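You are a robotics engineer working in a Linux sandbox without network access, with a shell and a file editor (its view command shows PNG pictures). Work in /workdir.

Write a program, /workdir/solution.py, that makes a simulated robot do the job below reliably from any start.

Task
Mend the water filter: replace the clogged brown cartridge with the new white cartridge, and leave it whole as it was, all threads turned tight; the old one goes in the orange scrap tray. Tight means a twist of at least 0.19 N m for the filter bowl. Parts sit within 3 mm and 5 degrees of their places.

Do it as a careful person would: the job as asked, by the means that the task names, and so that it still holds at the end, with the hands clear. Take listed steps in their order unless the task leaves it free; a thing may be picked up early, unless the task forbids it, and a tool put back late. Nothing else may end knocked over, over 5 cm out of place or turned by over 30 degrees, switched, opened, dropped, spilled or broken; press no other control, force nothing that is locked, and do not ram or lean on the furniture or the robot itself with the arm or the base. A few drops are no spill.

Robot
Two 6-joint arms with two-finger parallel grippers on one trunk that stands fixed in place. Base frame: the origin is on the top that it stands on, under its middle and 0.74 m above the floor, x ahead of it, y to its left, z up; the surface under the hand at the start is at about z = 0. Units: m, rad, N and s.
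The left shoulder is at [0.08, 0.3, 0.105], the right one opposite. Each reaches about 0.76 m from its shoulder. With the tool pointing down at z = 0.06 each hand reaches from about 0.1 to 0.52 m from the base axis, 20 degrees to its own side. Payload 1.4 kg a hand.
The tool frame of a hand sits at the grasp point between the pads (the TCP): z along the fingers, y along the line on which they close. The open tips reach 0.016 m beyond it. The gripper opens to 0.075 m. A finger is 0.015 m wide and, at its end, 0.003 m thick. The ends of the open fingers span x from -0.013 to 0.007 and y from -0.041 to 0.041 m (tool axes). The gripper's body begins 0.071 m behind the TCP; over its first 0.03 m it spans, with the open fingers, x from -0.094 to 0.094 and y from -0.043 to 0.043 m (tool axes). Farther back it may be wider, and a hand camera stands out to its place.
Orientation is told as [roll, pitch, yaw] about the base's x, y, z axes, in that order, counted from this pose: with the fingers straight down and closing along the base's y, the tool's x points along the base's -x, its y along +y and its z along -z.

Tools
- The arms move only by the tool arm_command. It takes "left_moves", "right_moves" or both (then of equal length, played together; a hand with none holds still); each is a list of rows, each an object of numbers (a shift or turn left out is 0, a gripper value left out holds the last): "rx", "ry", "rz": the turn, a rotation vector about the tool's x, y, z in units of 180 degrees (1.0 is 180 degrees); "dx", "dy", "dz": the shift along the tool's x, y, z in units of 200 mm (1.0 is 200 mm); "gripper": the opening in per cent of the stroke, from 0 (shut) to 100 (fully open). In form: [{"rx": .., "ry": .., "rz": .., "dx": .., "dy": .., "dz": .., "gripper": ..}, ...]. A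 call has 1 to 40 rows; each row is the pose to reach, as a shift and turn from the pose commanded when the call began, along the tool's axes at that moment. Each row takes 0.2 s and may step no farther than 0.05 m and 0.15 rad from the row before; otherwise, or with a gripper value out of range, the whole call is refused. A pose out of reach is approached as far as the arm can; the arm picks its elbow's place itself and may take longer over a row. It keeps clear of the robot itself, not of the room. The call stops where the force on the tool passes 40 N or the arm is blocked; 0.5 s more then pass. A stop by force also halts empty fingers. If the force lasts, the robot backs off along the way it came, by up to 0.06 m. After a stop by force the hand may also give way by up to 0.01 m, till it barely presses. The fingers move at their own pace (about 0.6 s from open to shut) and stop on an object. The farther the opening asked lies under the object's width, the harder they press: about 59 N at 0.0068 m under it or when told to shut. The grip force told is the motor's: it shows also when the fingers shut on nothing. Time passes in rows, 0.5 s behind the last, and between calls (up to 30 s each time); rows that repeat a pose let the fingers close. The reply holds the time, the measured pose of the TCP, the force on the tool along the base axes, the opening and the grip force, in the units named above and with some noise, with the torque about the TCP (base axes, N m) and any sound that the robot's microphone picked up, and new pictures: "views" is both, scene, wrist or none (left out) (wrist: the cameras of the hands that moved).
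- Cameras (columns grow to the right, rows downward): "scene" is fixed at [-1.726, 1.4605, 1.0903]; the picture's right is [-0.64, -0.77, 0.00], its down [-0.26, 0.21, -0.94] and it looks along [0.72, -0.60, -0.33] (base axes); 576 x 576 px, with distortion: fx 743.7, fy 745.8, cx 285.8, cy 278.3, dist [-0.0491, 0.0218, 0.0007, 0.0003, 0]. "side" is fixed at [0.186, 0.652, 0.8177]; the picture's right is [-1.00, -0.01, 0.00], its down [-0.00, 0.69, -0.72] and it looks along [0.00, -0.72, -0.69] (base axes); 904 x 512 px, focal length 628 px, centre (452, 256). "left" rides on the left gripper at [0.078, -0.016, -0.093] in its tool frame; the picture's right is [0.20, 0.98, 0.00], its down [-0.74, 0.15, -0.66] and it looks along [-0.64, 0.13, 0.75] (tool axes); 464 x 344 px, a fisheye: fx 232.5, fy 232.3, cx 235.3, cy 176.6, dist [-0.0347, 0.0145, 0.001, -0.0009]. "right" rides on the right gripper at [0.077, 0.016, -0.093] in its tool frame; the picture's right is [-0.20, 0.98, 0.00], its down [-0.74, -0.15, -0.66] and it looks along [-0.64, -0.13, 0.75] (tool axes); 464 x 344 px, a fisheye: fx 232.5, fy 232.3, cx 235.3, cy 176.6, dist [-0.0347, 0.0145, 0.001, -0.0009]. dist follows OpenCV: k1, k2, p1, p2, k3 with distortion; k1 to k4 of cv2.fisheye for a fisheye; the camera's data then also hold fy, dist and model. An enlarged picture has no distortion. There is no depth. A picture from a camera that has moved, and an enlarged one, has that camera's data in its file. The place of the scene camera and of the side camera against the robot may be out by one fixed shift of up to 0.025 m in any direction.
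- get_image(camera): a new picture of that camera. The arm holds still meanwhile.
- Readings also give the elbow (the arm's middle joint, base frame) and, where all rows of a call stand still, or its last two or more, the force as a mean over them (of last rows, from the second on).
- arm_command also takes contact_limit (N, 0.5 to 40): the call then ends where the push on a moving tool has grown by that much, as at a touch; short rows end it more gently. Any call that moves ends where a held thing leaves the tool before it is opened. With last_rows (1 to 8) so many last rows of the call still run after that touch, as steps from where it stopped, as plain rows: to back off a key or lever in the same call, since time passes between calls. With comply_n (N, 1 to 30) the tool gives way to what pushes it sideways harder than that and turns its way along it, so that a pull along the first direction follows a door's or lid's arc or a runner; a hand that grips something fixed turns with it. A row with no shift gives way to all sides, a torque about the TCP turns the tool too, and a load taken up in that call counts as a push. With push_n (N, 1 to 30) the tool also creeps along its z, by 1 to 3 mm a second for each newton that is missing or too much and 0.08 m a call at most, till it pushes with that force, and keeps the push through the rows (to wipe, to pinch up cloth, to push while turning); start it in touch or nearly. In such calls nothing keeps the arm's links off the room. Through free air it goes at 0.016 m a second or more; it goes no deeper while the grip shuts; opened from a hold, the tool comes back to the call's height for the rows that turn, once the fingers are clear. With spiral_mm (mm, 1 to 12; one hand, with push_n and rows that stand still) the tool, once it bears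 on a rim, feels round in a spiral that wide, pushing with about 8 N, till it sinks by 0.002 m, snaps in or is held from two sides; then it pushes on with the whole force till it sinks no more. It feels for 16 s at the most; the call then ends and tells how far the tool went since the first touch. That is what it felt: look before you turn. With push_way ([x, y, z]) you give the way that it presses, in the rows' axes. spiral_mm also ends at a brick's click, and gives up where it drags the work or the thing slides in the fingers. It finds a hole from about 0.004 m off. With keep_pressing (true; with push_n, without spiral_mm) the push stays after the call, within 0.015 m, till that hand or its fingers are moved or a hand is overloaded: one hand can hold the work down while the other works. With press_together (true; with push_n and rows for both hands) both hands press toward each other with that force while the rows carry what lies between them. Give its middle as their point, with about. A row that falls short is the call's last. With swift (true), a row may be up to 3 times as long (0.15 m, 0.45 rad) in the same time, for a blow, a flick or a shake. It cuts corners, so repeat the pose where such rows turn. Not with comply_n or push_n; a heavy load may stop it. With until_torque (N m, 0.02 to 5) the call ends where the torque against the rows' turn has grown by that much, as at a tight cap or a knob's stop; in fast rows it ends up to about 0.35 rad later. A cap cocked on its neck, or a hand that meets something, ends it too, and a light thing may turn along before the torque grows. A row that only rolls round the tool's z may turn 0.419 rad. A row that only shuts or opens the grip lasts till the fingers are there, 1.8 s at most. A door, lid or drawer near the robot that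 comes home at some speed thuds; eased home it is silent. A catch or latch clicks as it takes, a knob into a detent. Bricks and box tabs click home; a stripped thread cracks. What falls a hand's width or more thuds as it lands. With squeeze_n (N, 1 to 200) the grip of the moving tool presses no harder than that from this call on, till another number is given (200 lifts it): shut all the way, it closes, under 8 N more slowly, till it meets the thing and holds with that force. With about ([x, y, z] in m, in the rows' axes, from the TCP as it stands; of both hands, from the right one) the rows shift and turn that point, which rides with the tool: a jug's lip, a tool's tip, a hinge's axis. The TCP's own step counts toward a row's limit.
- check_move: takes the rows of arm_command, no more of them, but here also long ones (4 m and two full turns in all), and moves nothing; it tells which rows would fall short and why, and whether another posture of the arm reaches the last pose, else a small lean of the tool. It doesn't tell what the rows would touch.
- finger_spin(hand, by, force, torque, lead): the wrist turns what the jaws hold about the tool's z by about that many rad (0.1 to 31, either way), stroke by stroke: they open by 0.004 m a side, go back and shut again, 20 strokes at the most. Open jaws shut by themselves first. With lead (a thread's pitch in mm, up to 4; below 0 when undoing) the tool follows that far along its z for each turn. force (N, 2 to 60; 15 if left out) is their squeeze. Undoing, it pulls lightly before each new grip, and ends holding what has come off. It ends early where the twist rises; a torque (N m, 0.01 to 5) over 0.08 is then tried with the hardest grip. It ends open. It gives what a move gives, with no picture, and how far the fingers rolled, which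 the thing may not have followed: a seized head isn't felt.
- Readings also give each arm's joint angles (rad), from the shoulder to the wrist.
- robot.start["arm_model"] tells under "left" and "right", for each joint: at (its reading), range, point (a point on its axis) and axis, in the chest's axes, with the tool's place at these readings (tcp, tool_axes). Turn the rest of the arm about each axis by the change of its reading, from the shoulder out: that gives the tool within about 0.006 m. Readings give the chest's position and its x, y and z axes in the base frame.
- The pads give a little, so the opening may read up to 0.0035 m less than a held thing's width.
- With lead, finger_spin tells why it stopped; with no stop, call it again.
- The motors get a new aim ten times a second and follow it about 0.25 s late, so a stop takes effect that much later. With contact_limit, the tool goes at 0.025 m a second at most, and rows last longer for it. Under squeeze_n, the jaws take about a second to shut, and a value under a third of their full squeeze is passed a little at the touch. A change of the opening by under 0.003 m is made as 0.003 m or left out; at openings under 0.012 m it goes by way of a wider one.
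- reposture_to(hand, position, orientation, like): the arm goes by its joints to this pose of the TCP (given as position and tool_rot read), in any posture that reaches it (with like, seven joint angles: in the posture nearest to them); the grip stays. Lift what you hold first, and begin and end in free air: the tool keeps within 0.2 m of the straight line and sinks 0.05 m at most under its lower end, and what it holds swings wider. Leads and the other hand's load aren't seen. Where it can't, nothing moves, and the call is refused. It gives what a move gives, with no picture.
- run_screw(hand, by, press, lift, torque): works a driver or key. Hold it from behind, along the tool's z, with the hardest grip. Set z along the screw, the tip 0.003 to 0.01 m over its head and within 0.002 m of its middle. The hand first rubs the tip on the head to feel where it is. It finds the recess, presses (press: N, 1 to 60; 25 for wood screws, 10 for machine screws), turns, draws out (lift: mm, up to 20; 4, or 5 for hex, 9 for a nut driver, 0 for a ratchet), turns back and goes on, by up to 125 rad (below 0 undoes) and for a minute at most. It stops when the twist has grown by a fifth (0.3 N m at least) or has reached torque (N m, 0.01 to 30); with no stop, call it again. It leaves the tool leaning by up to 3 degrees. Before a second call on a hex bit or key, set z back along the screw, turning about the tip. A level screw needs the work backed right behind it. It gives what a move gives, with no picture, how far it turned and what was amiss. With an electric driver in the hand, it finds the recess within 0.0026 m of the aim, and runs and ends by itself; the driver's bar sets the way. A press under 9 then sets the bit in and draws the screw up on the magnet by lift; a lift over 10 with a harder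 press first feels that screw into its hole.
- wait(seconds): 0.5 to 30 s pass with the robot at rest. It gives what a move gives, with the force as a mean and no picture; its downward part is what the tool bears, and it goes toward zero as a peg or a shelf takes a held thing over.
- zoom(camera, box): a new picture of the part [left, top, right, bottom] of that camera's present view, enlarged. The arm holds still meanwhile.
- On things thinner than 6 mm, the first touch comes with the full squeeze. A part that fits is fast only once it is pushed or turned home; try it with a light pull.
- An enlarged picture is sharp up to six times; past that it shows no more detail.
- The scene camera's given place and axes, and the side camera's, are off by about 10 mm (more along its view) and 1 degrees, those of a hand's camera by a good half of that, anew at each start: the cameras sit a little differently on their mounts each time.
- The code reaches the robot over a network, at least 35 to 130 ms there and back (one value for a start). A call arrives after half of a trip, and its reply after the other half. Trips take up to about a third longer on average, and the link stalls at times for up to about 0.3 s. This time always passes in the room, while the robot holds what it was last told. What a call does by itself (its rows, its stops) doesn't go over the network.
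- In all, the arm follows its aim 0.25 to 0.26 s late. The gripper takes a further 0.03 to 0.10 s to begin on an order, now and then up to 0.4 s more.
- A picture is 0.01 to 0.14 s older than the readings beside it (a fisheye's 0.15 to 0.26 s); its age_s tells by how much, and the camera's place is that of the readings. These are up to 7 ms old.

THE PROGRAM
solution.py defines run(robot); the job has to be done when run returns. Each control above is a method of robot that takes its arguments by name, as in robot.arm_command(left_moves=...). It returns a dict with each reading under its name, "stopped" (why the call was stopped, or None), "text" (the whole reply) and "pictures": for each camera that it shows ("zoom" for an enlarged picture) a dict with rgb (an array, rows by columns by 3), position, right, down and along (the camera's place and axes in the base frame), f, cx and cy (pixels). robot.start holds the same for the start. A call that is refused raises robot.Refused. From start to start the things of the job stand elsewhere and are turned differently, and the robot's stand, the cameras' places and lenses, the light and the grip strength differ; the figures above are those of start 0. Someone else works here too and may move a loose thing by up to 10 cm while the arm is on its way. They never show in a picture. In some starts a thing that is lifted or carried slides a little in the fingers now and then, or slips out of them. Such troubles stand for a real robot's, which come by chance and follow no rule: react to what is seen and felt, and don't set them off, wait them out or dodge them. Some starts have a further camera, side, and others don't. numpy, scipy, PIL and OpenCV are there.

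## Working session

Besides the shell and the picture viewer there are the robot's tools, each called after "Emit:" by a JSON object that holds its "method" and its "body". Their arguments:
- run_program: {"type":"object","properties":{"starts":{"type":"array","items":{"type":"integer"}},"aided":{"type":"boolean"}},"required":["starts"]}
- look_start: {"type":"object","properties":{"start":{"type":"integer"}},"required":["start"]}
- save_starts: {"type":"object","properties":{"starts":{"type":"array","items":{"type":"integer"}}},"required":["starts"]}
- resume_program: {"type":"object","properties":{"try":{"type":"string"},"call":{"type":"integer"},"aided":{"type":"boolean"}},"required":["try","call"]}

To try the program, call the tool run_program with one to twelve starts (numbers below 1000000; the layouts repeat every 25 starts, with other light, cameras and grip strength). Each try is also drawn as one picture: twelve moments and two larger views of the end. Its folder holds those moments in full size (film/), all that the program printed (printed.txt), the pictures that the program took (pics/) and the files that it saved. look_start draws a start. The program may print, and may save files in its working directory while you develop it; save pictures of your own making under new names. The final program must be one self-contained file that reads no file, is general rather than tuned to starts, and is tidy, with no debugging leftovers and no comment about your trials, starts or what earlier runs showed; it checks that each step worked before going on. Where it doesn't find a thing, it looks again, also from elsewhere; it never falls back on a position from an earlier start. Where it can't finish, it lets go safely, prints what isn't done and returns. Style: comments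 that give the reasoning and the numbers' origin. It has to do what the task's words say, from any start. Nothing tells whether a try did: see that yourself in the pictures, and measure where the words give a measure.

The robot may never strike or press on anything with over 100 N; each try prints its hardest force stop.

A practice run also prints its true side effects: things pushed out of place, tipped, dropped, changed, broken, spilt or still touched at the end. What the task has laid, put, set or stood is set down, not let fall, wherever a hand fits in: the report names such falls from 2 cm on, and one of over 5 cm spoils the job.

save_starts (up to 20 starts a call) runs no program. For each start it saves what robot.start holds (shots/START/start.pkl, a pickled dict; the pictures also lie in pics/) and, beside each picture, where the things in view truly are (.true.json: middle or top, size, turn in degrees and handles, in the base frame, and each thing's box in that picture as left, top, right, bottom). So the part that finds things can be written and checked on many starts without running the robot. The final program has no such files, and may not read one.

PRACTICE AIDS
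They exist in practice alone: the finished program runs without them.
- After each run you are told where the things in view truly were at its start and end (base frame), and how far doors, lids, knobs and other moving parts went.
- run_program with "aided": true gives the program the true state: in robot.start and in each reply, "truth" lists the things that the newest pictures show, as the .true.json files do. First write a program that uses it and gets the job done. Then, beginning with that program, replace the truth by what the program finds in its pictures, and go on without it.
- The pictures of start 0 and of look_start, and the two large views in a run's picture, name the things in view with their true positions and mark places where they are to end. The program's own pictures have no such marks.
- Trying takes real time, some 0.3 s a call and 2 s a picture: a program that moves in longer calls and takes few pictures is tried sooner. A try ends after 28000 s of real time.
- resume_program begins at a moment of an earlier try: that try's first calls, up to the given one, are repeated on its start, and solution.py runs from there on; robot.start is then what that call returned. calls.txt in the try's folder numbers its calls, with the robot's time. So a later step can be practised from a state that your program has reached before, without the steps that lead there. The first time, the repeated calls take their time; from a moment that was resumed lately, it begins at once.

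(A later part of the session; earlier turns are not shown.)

Emit:
{"method": "run_program", "body": {"starts": [421,422,423,424,425,426,428,429,430,431,432,433]}}

```text
start 421: the program ran to its end; ended at 1037 s after 871 calls; force stops 0; side effects: none; picture: runs/073_start421/film.png
truly, at the start (base frame, m): white cartridge middle [0.003, 0.109, 0.016], turned 177.0 degrees; mesh screen middle [0.165, 0.13, 0.076], turned -90.0 degrees; resin cartridge middle [0.165, 0.13, 0.093], turned -90.0 degrees; mesh screen middle [0.165, 0.13, 0.111], turned -90.0 degrees; carbon cartridge middle [0.165, 0.13, 0.128], turned -90.0 degrees; top strainer middle [0.165, 0.13, 0.146], turned -90.0 degrees; filter bowl middle [0.165, 0.13, 0.107], turned -90.0 degrees; clogged brown cartridge middle [0.165, 0.13, 0.058], turned -90.0 degrees; orange scrap tray top [0.17, -0.137, 0.004], turned -108.0 degrees; filter leaflet middle [0.44, 0.24, 0.133], turned -90.0 degrees; orange scrap tray middle [0.17, -0.137, 0.014], turned -108.0 degrees
truly, at the end (base frame, m): white cartridge middle [0.165, 0.129, 0.058], turned -144.0 degrees; mesh screen middle [0.165, 0.13, 0.076], turned -94.0 degrees; resin cartridge middle [0.165, 0.129, 0.093], turned -91.0 degrees; mesh screen middle [0.165, 0.129, 0.111], turned -91.0 degrees; carbon cartridge middle [0.164, 0.129, 0.128], turned -93.0 degrees; top strainer middle [0.164, 0.129, 0.146], turned -93.0 degrees; filter bowl middle [0.165, 0.13, 0.107], turned -73.0 degrees; clogged brown cartridge middle [0.173, -0.136, 0.02], turned 79.0 degrees; orange scrap tray top [0.17, -0.137, 0.004], turned -108.0 degrees; filter leaflet middle [0.44, 0.24, 0.133], turned -90.0 degrees
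Planning anew: the filter stands 0.026 m from where it was seen.
Planning anew: the filter stands 0.026 m from where it was seen.
Planning anew: the filter was lost from sight.
The filter is whole and tight. The brown cartridge is in the tray.

start 422: the program ran to its end; ended at 1020 s after 911 calls; force stops 0; side effects: none; picture: runs/073_start422/film.png
truly, at the start (base frame, m): white cartridge middle [0.135, 0.022, 0.016], turned -40.0 degrees; mesh screen middle [0.165, 0.23, 0.076], turned -90.0 degrees; resin cartridge middle [0.165, 0.229, 0.093], turned -91.0 degrees; mesh screen middle [0.166, 0.229, 0.111], turned -91.0 degrees; carbon cartridge middle [0.166, 0.228, 0.128], turned -94.0 degrees; top strainer middle [0.166, 0.229, 0.146], turned -93.0 degrees; filter bowl middle [0.165, 0.23, 0.107], turned -87.0 degrees; clogged brown cartridge middle [0.165, 0.23, 0.058], turned -90.0 degrees; filter leaflet middle [0.429, 0.198, 0.133], turned -99.0 degrees; orange scrap tray middle [0.177, -0.11, 0.014], turned -101.0 degrees
truly, at the end (base frame, m): white cartridge middle [0.165, 0.229, 0.058], turned -7.0 degrees; mesh screen middle [0.166, 0.229, 0.076], turned -98.0 degrees; resin cartridge middle [0.166, 0.228, 0.093], turned -89.0 degrees; mesh screen middle [0.166, 0.228, 0.111], turned -88.0 degrees; carbon cartridge middle [0.166, 0.227, 0.128], turned -89.0 degrees; top strainer middle [0.166, 0.227, 0.146], turned -89.0 degrees; filter bowl middle [0.165, 0.23, 0.107], turned -83.0 degrees; clogged brown cartridge middle [0.178, -0.109, 0.02], turned 139.0 degrees; orange scrap tray top [0.177, -0.11, 0.004], turned -101.0 degrees; filter leaflet middle [0.429, 0.198, 0.133], turned -99.0 degrees
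The filter is whole and tight. The brown cartridge is in the tray.

start 423: the program ran to its end; ended at 986 s after 786 calls; force stops 0; side effects: none; picture: runs/073_start423/film.png
truly, at the start (base frame, m): white cartridge middle [0.093, -0.054, 0.016], turned -71.0 degrees; mesh screen middle [0.165, 0.13, 0.076], turned -90.0 degrees; resin cartridge middle [0.165, 0.13, 0.093], turned -90.0 degrees; mesh screen middle [0.165, 0.13, 0.111], turned -90.0 degrees; carbon cartridge middle [0.165, 0.13, 0.128], turned -90.0 degrees; top strainer middle [0.165, 0.13, 0.146], turned -90.0 degrees; filter bowl middle [0.165, 0.13, 0.107], turned -90.0 degrees; clogged brown cartridge middle [0.165, 0.13, 0.058], turned -90.0 degrees; orange scrap tray top [0.278, -0.145, 0.004], turned -125.0 degrees; filter leaflet middle [0.454, 0.199, 0.133], turned -107.0 degrees; orange scrap tray middle [0.278, -0.145, 0.014], turned -125.0 degrees
truly, at the end (base frame, m): white cartridge middle [0.165, 0.129, 0.058], turned -131.0 degrees; mesh screen middle [0.165, 0.13, 0.076], turned -105.0 degrees; resin cartridge middle [0.165, 0.129, 0.093], turned -90.0 degrees; mesh screen middle [0.165, 0.129, 0.111], turned -90.0 degrees; carbon cartridge middle [0.164, 0.13, 0.128], turned -88.0 degrees; top strainer middle [0.164, 0.13, 0.146], turned -88.0 degrees; filter bowl middle [0.165, 0.13, 0.107], turned -60.0 degrees; clogged brown cartridge middle [0.278, -0.144, 0.02], turned 73.0 degrees; orange scrap tray top [0.278, -0.145, 0.004], turned -125.0 degrees; filter leaflet middle [0.454, 0.199, 0.133], turned -107.0 degrees; orange scrap tray middle [0.278, -0.145, 0.014], turned -125.0 degrees
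The filter is whole and tight. The brown cartridge is in the tray.

start 424: the program ran to its end; ended at 945 s after 858 calls; force stops 0; side effects: none; picture: runs/073_start424/film.png
truly, at the start (base frame, m): white cartridge middle [0.188, -0.045, 0.016], turned 95.0 degrees; mesh screen middle [0.165, 0.13, 0.076], turned -90.0 degrees; resin cartridge middle [0.165, 0.13, 0.093], turned -90.0 degrees; mesh screen middle [0.165, 0.13, 0.111], turned -90.0 degrees; carbon cartridge middle [0.165, 0.13, 0.128], turned -90.0 degrees; top strainer middle [0.165, 0.13, 0.146], turned -90.0 degrees; filter bowl middle [0.165, 0.13, 0.107], turned -90.0 degrees; clogged brown cartridge middle [0.165, 0.13, 0.058], turned -90.0 degrees; orange scrap tray top [0.208, -0.185, 0.004], turned -93.0 degrees; filter leaflet middle [0.482, 0.259, 0.133], turned -85.0 degrees; orange scrap tray middle [0.208, -0.185, 0.014], turned -93.0 degrees
truly, at the end (base frame, m): 
The filter is whole and tight. The brown cartridge is in the tray.

start 425: the program ran to its end; ended at 1106 s after 972 calls; force stops 0; side effects: none; picture: runs/073_start425/film.png
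truly, at the start (base frame, m): white cartridge middle [0.204, -0.325, 0.016], turned 175.0 degrees; mesh screen middle [0.165, -0.17, 0.076], turned -90.0 degrees; resin cartridge middle [0.165, -0.17, 0.093], turned -90.0 degrees; mesh screen middle [0.165, -0.17, 0.111], turned -90.0 degrees; carbon cartridge middle [0.165, -0.17, 0.128], turned -90.0 degrees; top strainer middle [0.165, -0.17, 0.146], turned -90.0 degrees; filter bowl middle [0.165, -0.17, 0.107], turned -90.0 degrees; clogged brown cartridge middle [0.165, -0.17, 0.058], turned -90.0 degrees; orange scrap tray top [0.141, -0.47, 0.004], turned -70.0 degrees; filter leaflet middle [0.425, -0.291, 0.133], turned -81.0 degrees; orange scrap tray middle [0.141, -0.47, 0.014], turned -70.0 degrees
truly, at the end (base frame, m): 
The filter is whole and tight. The brown cartridge is in the tray.

start 426: the program ran to its end; ended at 800 s after 624 calls; force stops 0; side effects: none; picture: runs/073_start426/film.png
truly, at the start (base frame, m): white cartridge middle [0.218, -0.14, 0.016], turned -98.0 degrees; mesh screen middle [0.4, -0.279, 0.076], turned 135.0 degrees; resin cartridge middle [0.4, -0.279, 0.093], turned 135.0 degrees; mesh screen middle [0.4, -0.279, 0.111], turned 135.0 degrees; carbon cartridge middle [0.4, -0.279, 0.128], turned 135.0 degrees; top strainer middle [0.4, -0.279, 0.146], turned 135.0 degrees; filter bowl middle [0.4, -0.279, 0.107], turned 135.0 degrees; clogged brown cartridge middle [0.4, -0.279, 0.058], turned 135.0 degrees; orange scrap tray top [0.38, -0.028, 0.004], turned -41.0 degrees; filter leaflet middle [0.243, -0.589, 0.133], turned 131.0 degrees; orange scrap tray middle [0.38, -0.028, 0.014], turned -41.0 degrees
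truly, at the end (base frame, m): white cartridge middle [0.4, -0.28, 0.058], turned -138.0 degrees; mesh screen middle [0.399, -0.28, 0.076], turned 137.0 degrees; resin cartridge middle [0.4, -0.281, 0.093], turned 139.0 degrees; mesh screen middle [0.4, -0.281, 0.111], turned 139.0 degrees; carbon cartridge middle [0.4, -0.281, 0.128], turned 141.0 degrees; top strainer middle [0.4, -0.281, 0.146], turned 141.0 degrees; filter bowl middle [0.4, -0.279, 0.107], turned -82.0 degrees; clogged brown cartridge middle [0.373, -0.027, 0.02], turned -178.0 degrees; orange scrap tray top [0.38, -0.028, 0.004], turned -41.0 degrees; filter leaflet middle [0.243, -0.589, 0.133], turned 131.0 degrees
The filter is whole and tight. The brown cartridge is in the tray.

start 428: the program ran to its end; ended at 1108 s after 967 calls; force stops 0; side effects: none; picture: runs/073_start428/film.png
truly, at the start (base frame, m): white cartridge middle [0.021, 0.09, 0.016], turned 175.0 degrees; mesh screen middle [0.165, 0.23, 0.076], turned -90.0 degrees; resin cartridge middle [0.165, 0.229, 0.093], turned -91.0 degrees; mesh screen middle [0.166, 0.229, 0.111], turned -91.0 degrees; carbon cartridge middle [0.166, 0.228, 0.128], turned -94.0 degrees; top strainer middle [0.166, 0.229, 0.146], turned -93.0 degrees; filter bowl middle [0.165, 0.23, 0.107], turned -88.0 degrees; clogged brown cartridge middle [0.165, 0.23, 0.058], turned -90.0 degrees; filter leaflet middle [0.417, 0.342, 0.133], turned -70.0 degrees; orange scrap tray middle [0.219, -0.097, 0.014], turned -112.0 degrees
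truly, at the end (base frame, m): white cartridge middle [0.165, 0.229, 0.058], turned -110.0 degrees; mesh screen middle [0.164, 0.23, 0.076], turned -91.0 degrees; resin cartridge middle [0.164, 0.229, 0.093], turned -88.0 degrees; mesh screen middle [0.165, 0.228, 0.111], turned -88.0 degrees; carbon cartridge middle [0.165, 0.229, 0.128], turned -90.0 degrees; top strainer middle [0.165, 0.23, 0.146], turned -90.0 degrees; filter bowl middle [0.165, 0.23, 0.107], turned -49.0 degrees; clogged brown cartridge middle [0.217, -0.096, 0.02], turned 128.0 degrees; orange scrap tray top [0.219, -0.097, 0.004], turned -112.0 degrees; filter leaflet middle [0.417, 0.342, 0.133], turned -70.0 degrees
Planning anew: the white cartridge stands 0.015 m from where it was seen.
The filter is whole and tight. The brown cartridge is in the tray.

start 429: the program ran to its end; ended at 955 s after 808 calls; force stops 0; side effects: none; picture: runs/073_start429/film.png
truly, at the start (base frame, m): white cartridge middle [0.139, -0.047, 0.016], turned 175.0 degrees; mesh screen middle [0.165, 0.13, 0.076], turned -90.0 degrees; resin cartridge middle [0.165, 0.13, 0.093], turned -90.0 degrees; mesh screen middle [0.165, 0.13, 0.111], turned -90.0 degrees; carbon cartridge middle [0.165, 0.13, 0.128], turned -90.0 degrees; top strainer middle [0.165, 0.13, 0.146], turned -90.0 degrees; filter bowl middle [0.165, 0.13, 0.107], turned -90.0 degrees; clogged brown cartridge middle [0.165, 0.13, 0.058], turned -90.0 degrees; orange scrap tray top [0.274, -0.156, 0.004], turned -119.0 degrees; filter leaflet middle [0.49, 0.22, 0.133], turned -89.0 degrees; orange scrap tray middle [0.274, -0.156, 0.014], turned -119.0 degrees
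truly, at the end (base frame, m): white cartridge middle [0.165, 0.131, 0.058], turned -168.0 degrees; mesh screen middle [0.166, 0.13, 0.076], turned -91.0 degrees; resin cartridge middle [0.166, 0.131, 0.093], turned -93.0 degrees; mesh screen middle [0.166, 0.131, 0.111], turned -93.0 degrees; carbon cartridge middle [0.166, 0.13, 0.128], turned -80.0 degrees; top strainer middle [0.166, 0.13, 0.146], turned -80.0 degrees; filter bowl middle [0.165, 0.13, 0.107], turned -89.0 degrees; clogged brown cartridge middle [0.274, -0.154, 0.02], turned 64.0 degrees; orange scrap tray top [0.274, -0.156, 0.004], turned -119.0 degrees; filter leaflet middle [0.49, 0.22, 0.133], turned -89.0 degrees; orange scrap tray middle [0.274, -0.156, 0.014], turned -119.0 degrees
The filter is whole and tight. The brown cartridge is in the tray.

start 430: the program ran to its end; ended at 938 s after 693 calls; force stops 0; side effects: none; picture: runs/073_start430/film.png
truly, at the start (base frame, m): white cartridge middle [0.018, 0.125, 0.016], turned -115.0 degrees; mesh screen middle [0.165, 0.13, 0.076], turned -90.0 degrees; resin cartridge middle [0.165, 0.13, 0.093], turned -90.0 degrees; mesh screen middle [0.165, 0.13, 0.111], turned -90.0 degrees; carbon cartridge middle [0.165, 0.13, 0.128], turned -90.0 degrees; top strainer middle [0.165, 0.13, 0.146], turned -90.0 degrees; filter bowl middle [0.165, 0.13, 0.107], turned -90.0 degrees; clogged brown cartridge middle [0.165, 0.13, 0.058], turned -90.0 degrees; orange scrap tray top [0.17, -0.08, 0.004], turned -75.0 degrees; filter leaflet middle [0.409, 0.033, 0.133], turned -101.0 degrees; orange scrap tray middle [0.17, -0.08, 0.014], turned -75.0 degrees
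truly, at the end (base frame, m): white cartridge middle [0.165, 0.13, 0.058], turned -79.0 degrees; mesh screen middle [0.165, 0.129, 0.076], turned -72.0 degrees; resin cartridge middle [0.165, 0.129, 0.093], turned -89.0 degrees; mesh screen middle [0.165, 0.129, 0.111], turned -89.0 degrees; carbon cartridge middle [0.165, 0.128, 0.128], turned -88.0 degrees; top strainer middle [0.165, 0.128, 0.146], turned -88.0 degrees; filter bowl middle [0.165, 0.13, 0.107], turned -78.0 degrees; clogged brown cartridge middle [0.174, -0.078, 0.02], turned 100.0 degrees; orange scrap tray top [0.17, -0.08, 0.004], turned -75.0 degrees
The filter is whole and tight. The brown cartridge is in the tray.

start 431: the program ran to its end; ended at 795 s after 616 calls; force stops 0; side effects: none; picture: runs/073_start431/film.png
truly, at the start (base frame, m): white cartridge middle [0.07, -0.084, 0.016], turned 20.0 degrees; mesh screen middle [0.165, 0.03, 0.076], turned -90.0 degrees; resin cartridge middle [0.165, 0.03, 0.093], turned -90.0 degrees; mesh screen middle [0.165, 0.03, 0.111], turned -90.0 degrees; carbon cartridge middle [0.165, 0.03, 0.128], turned -90.0 degrees; top strainer middle [0.165, 0.03, 0.146], turned -90.0 degrees; filter bowl middle [0.165, 0.03, 0.107], turned -90.0 degrees; clogged brown cartridge middle [0.165, 0.03, 0.058], turned -90.0 degrees; orange scrap tray top [0.249, -0.182, 0.004], turned 90.0 degrees; orange scrap tray middle [0.249, -0.182, 0.014], turned 90.0 degrees; filter leaflet middle [0.503, -0.001, 0.133], turned -94.0 degrees
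truly, at the end (base frame, m): 
The filter is whole and tight. The brown cartridge is in the tray.

start 432: the program ran to its end; ended at 1135 s after 930 calls; force stops 0; side effects: none; picture: runs/073_start432/film.png
truly, at the start (base frame, m): white cartridge middle [0.03, -0.14, 0.016], turned -74.0 degrees; mesh screen middle [0.165, -0.07, 0.076], turned -90.0 degrees; resin cartridge middle [0.165, -0.07, 0.093], turned -90.0 degrees; mesh screen middle [0.165, -0.07, 0.111], turned -90.0 degrees; carbon cartridge middle [0.165, -0.07, 0.128], turned -90.0 degrees; top strainer middle [0.165, -0.07, 0.146], turned -90.0 degrees; filter bowl middle [0.165, -0.07, 0.107], turned -90.0 degrees; clogged brown cartridge middle [0.165, -0.07, 0.058], turned -90.0 degrees; orange scrap tray top [0.222, -0.35, 0.004], turned -62.0 degrees; orange scrap tray middle [0.222, -0.35, 0.014], turned -62.0 degrees; filter leaflet middle [0.432, -0.135, 0.133], turned -89.0 degrees
truly, at the end (base frame, m): white cartridge middle [0.165, -0.071, 0.058], turned -31.0 degrees; mesh screen middle [0.166, -0.071, 0.076], turned -75.0 degrees; resin cartridge middle [0.166, -0.071, 0.093], turned -89.0 degrees; mesh screen middle [0.166, -0.071, 0.111], turned -89.0 degrees; carbon cartridge middle [0.166, -0.071, 0.128], turned -87.0 degrees; top strainer middle [0.166, -0.071, 0.146], turned -87.0 degrees; filter bowl middle [0.165, -0.07, 0.107], turned 19.0 degrees; clogged brown cartridge middle [0.225, -0.351, 0.02], turned -49.0 degrees; orange scrap tray top [0.222, -0.35, 0.004], turned -62.0 degrees; orange scrap tray middle [0.222, -0.35, 0.014], turned -62.0 degrees; filter leaflet middle [0.432, -0.135, 0.133], turned -89.0 degrees
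Planning anew: the white cartridge stands 0.026 m from where it was seen.
Planning anew: the white cartridge stands 0.026 m from where it was seen.
Trying again: the bowl didn't come up.
Planning anew: the bowl isn't in sight.
Planning anew: the filter stands 0.031 m from where it was seen.
The filter is whole and tight. The brown cartridge is in the tray.

start 433: the program ran to its end; ended at 878 s after 668 calls; force stops 0; side effects: none; picture: runs/073_start433/film.png
truly, at the start (base frame, m): white cartridge middle [0.151, -0.113, 0.016], turned -131.0 degrees; mesh screen middle [0.165, 0.13, 0.076], turned -90.0 degrees; resin cartridge middle [0.165, 0.13, 0.093], turned -90.0 degrees; mesh screen middle [0.165, 0.13, 0.111], turned -90.0 degrees; carbon cartridge middle [0.165, 0.13, 0.128], turned -90.0 degrees; top strainer middle [0.165, 0.13, 0.146], turned -90.0 degrees; filter bowl middle [0.165, 0.13, 0.107], turned -90.0 degrees; clogged brown cartridge middle [0.165, 0.13, 0.058], turned -90.0 degrees; orange scrap tray top [0.282, -0.196, 0.004], turned -75.0 degrees; filter leaflet middle [0.463, 0.232, 0.133], turned -85.0 degrees; orange scrap tray middle [0.282, -0.196, 0.014], turned -75.0 degrees
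truly, at the end (base frame, m): white cartridge middle [0.166, 0.129, 0.058], turned -111.0 degrees; mesh screen middle [0.165, 0.129, 0.076], turned -91.0 degrees; resin cartridge middle [0.165, 0.129, 0.093], turned -90.0 degrees; mesh screen middle [0.165, 0.129, 0.111], turned -90.0 degrees; carbon cartridge middle [0.165, 0.128, 0.128], turned -89.0 degrees; top strainer middle [0.165, 0.128, 0.146], turned -89.0 degrees; filter bowl middle [0.165, 0.13, 0.107], turned 16.0 degrees; clogged brown cartridge middle [0.28, -0.194, 0.02], turned 59.0 degrees; orange scrap tray top [0.282, -0.196, 0.004], turned -75.0 degrees; filter leaflet middle [0.463, 0.232, 0.133], turned -85.0 degrees; orange scrap tray middle [0.282, -0.196, 0.014], turned -75.0 degrees
The filter is whole and tight. The brown cartridge is in the tray.
```

```bash
cd /workdir; md5sum solution.py final_073.py runs/073_start421/solution.py; cat dev/f.py; ls runs/073_start424 runs/073_start424/film; ls runs/073_start424/pics | tail -5; python3 dev/f.py 073 424 425 431 432; cat dev/q40.py; cat dev/l.sh
```

```text
4f223910abeabfa3c5314ede32d4fae0  solution.py
4f223910abeabfa3c5314ede32d4fae0  final_073.py
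4f223910abeabfa3c5314ede32d4fae0  runs/073_start421/solution.py
# end views of tries: f.py run start...
exec(open('/workdir/dev/off.py').read()); import cv2
ims=[]
for s in sys.argv[2:] or sorted(d.split('start')[1] for d in glob.glob(f'/workdir/runs/{sys.argv[1]}_*')):
    f=sorted(glob.glob(f'/workdir/runs/{sys.argv[1]}_start{s}/film/*.png'))[-1]; im=np.array(Image.open(f).convert('RGB')); h,w=im.shape[:2]
    im=up(im,460/h); cv2.putText(im,s,(5,24),0,.8,(255,0,0),2); ims.append(im)
sheet(ims,4 if len(ims)>4 else len(ims))
runs/073_start424:
calls.txt
film
film.png
pics
printed.txt
solution.py

runs/073_start424/film:
00_0s.png
01_48s.png
02_94s.png
03_133s.png
04_172s.png
05_243s.png
06_304s.png
07_419s.png
08_520s.png
09_711s.png
10_832s.png
11_945s.png
885_right.png
892_right.json
892_right.png
900_right.json
900_right.png
import pickle,glob,sys,numpy as np,re
rows=[]
for d in sorted(glob.glob('runs/0[4-9][0-9]_start*')):
    try: V=pickle.load(open(d+'/views.pkl','rb'))
    except Exception: continue
    T=[(x['n'],x['truth']) for x in V if x.get('truth')]
    if not T: continue
    def get(tr):
        c={}
        for t in tr:
            if 'centre' in t: c.setdefault(t['name'][:5],[]).append((np.array(t['centre']),t['tilt']))
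        return c
    base=None
    for n,tr in T:
        c=get(tr)
        if 'filte' in c:
            b=[p for p,_ in c['filte'] if abs(p[2]-.107)<.0015]
            if b: base=b[0]; break
    if base is None: continue
    def stack(tr,low):
        ps=sorted([(t['centre'][2],np.array(t['centre'][:2])-base[:2],t['name'],t['tilt']) for t in tr if 'centre' in t and 'bowl' not in t['name'] and 'leaf' not in t['name'] and np.hypot(*(np.array(t['centre'][:2])-base[:2]))<.01 and t['centre'][2]<.15],key=lambda x:x[0])
        if len(ps)==6 and ps[0][2].startswith(low) and abs(ps[-1][0]-.146)<.0015: return np.array([p[1] for p in ps])*1000
    def bowlz(tr):
        for t in tr:
            if 'bowl' in t['name'] and 'centre' in t and np.hypot(*(np.array(t['centre'][:2])-base[:2]))<.01: return t['centre'][2]
    st=[stack(tr,'clog') for n,tr in T]; st=[s for s in st if s is not None]
    new=[(n,stack(tr,'white'),bowlz(tr)) for n,tr in T]; new=[x for x in new if x[1] is not None]
    if not new or not new[-1][2] or abs(new[-1][2]-.107)>.0015: continue
    pre=[x for x in new if x[2] is None or x[2]>.24]; on=[x for x in new if x[2] and x[2]<.115]
    f=lambda s:' '.join('%2d,%2d'%tuple(np.round(p)) for p in s)
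    m=lambda s:np.hypot(*s.T).max()
    print(d[5:],'start %.1f'%(m(st[0]) if st else -1),'pre %.1f'%(m(pre[-1][1]) if pre else -1),'on %.1f'%m(on[0][1]),'end %.1f'%m(new[-1][1]),'|',f(pre[-1][1]) if pre else '','|',f(new[-1][1]))
    rows.append((m(st[0]) if st else -1,m(pre[-1][1]) if pre else -1,m(on[0][1]),m(new[-1][1])))
rows=np.array(rows)
for k in range(4): print(k,dict(zip(*[x.tolist() for x in np.unique(rows[:,k].round(1),return_counts=True)])))
#!/bin/sh
# l.sh run from to
awk -v a=$2 -v b=$3 '$1>=a && $1<=b' /workdir/runs/$1*/dev.txt | grep -v 'NOTE None \["[a-z]* joints allow[^"]*"\]$' | sed 's/  */ /g' | cut -c1-${4:-200}
```

View /workdir/pics/m.png

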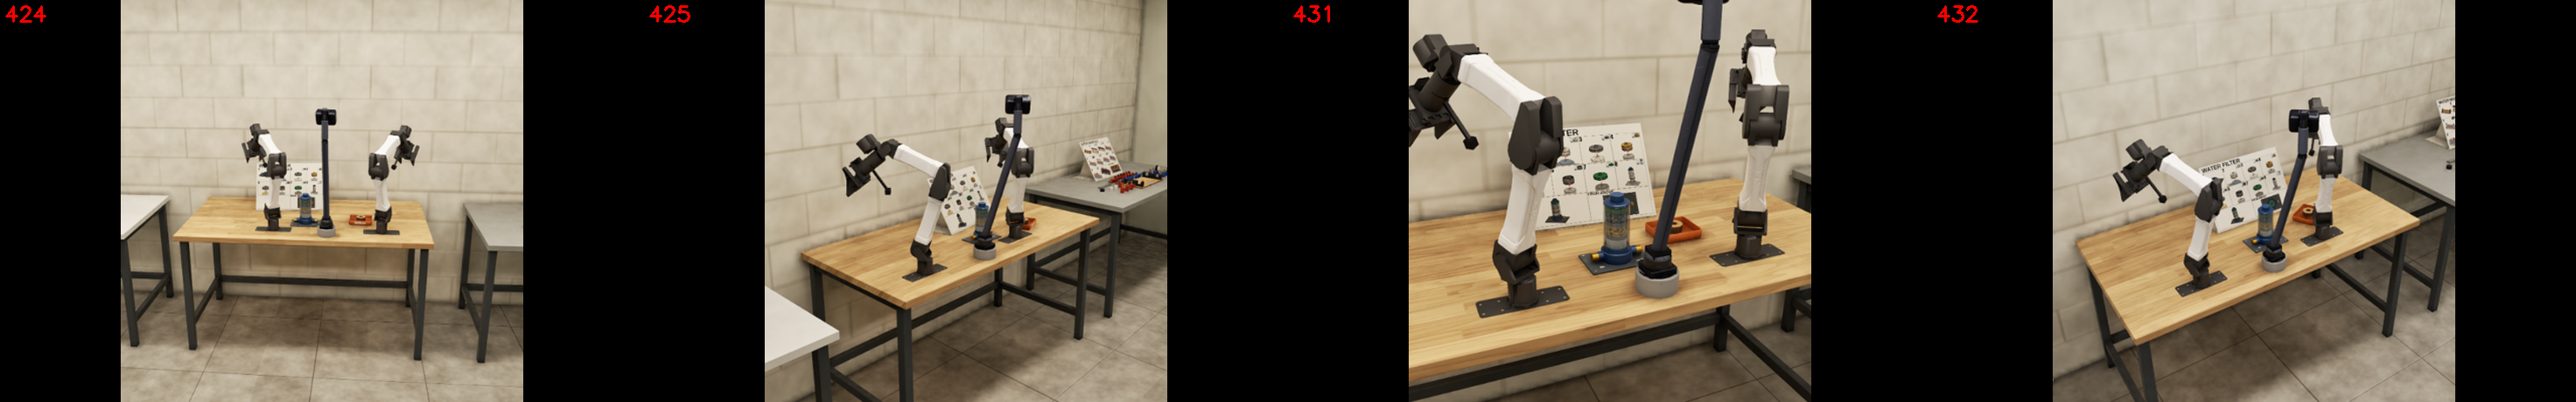

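```bash
cd /workdir; python3 - <<'E'
from PIL import Image
ims=[Image.open(f'runs/073_start{s}/film.png').convert('RGB') for s in (424,425,431)]
print([i.size for i in ims])
E
for s in 424 425 431 432; do echo == $s; tail -4 runs/073_start$s/calls.txt | cut -c1-220; ls runs/073_start$s/pics/*.png | wc -l; done
```

```text
[(1280, 1000), (1280, 1000), (1280, 1000)]
== 424
855 936.4 s arm_command
856 938.6 s arm_command
857 938.7 s check_move
858 944.8 s arm_command
242
== 425
969 1096.8 s arm_command
970 1098.9 s arm_command
971 1099.0 s check_move
972 1106.0 s arm_command
284
== 431
613 787.2 s arm_command
614 789.1 s arm_command
615 789.3 s check_move
616 795.1 s arm_command
174
== 432
927 1128.3 s arm_command
928 1130.5 s arm_command
929 1130.6 s check_move
930 1135.3 s arm_command
255
```

View /workdir/runs/073_start425/film.png

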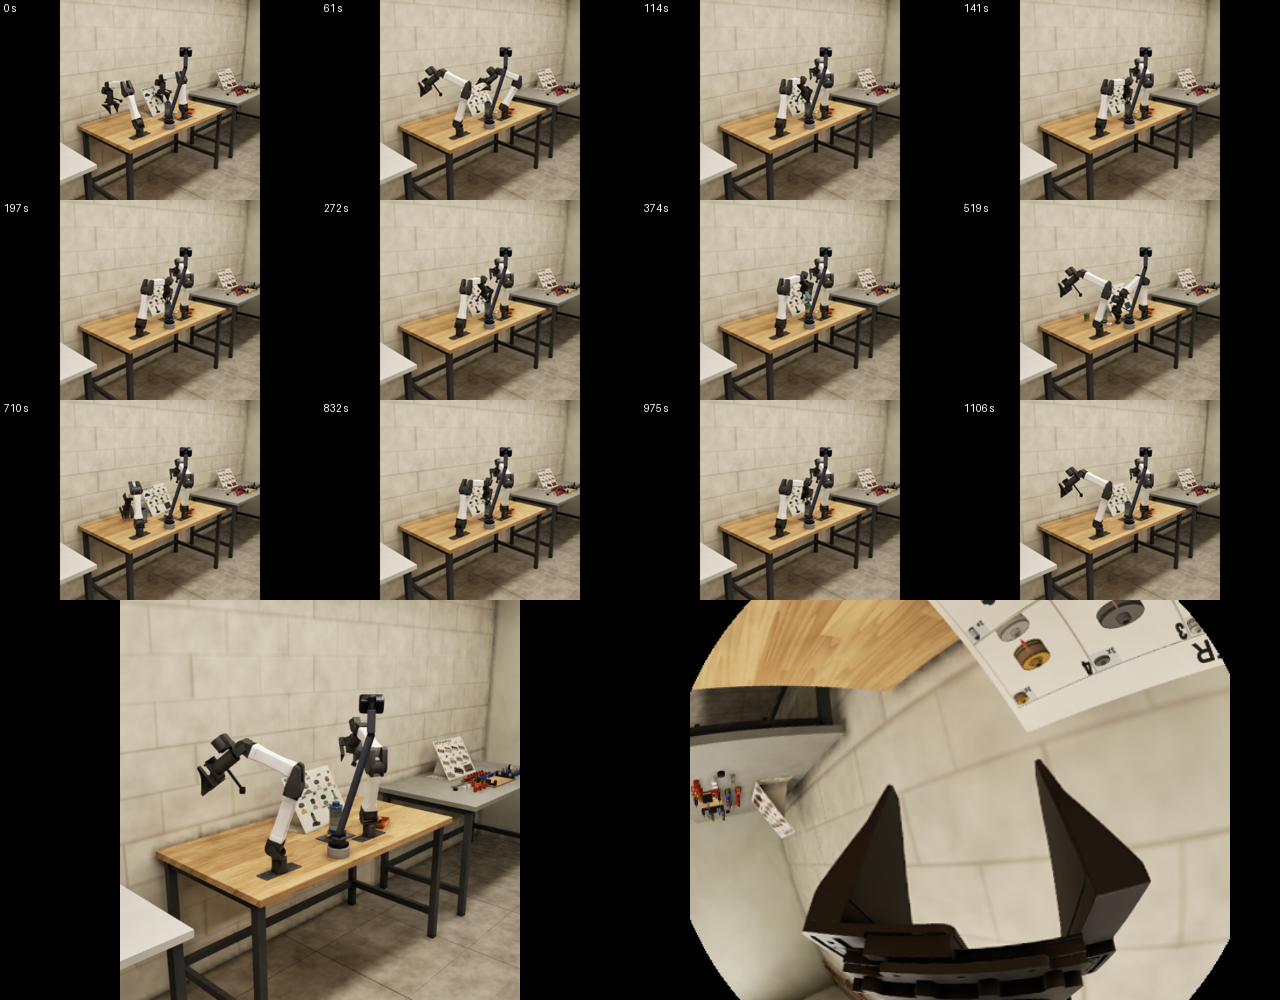

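```bash
cd /workdir; cat > dev/q73.py <<'E'
import sys,glob,numpy as np,cv2
from PIL import Image
s,a,b,n=sys.argv[1],float(sys.argv[2]),float(sys.argv[3]),int(sys.argv[4])
fs=sorted(glob.glob(f'/workdir/runs/073_start{s}/pics/*.png'),key=lambda f:int(f.split('/')[-1].split('_')[0]))
ims=[]
for k in np.linspace(a*(len(fs)-1),b*(len(fs)-1),n).round().astype(int):
    im=np.array(Image.open(fs[k]).convert('RGB').resize((348,258))); cv2.putText(im,fs[k].split('/')[-1][:-4],(5,20),0,.6,(255,0,0),2); ims.append(im)
Image.fromarray(np.vstack([np.hstack(ims[i:i+6]) for i in range(0,n,6)])).save(f'/workdir/pics/c{s}.png')
E
for s in 424 425 431; do python3 dev/q73.py $s 0.4 1 30; done
```

```text
(no output)
```

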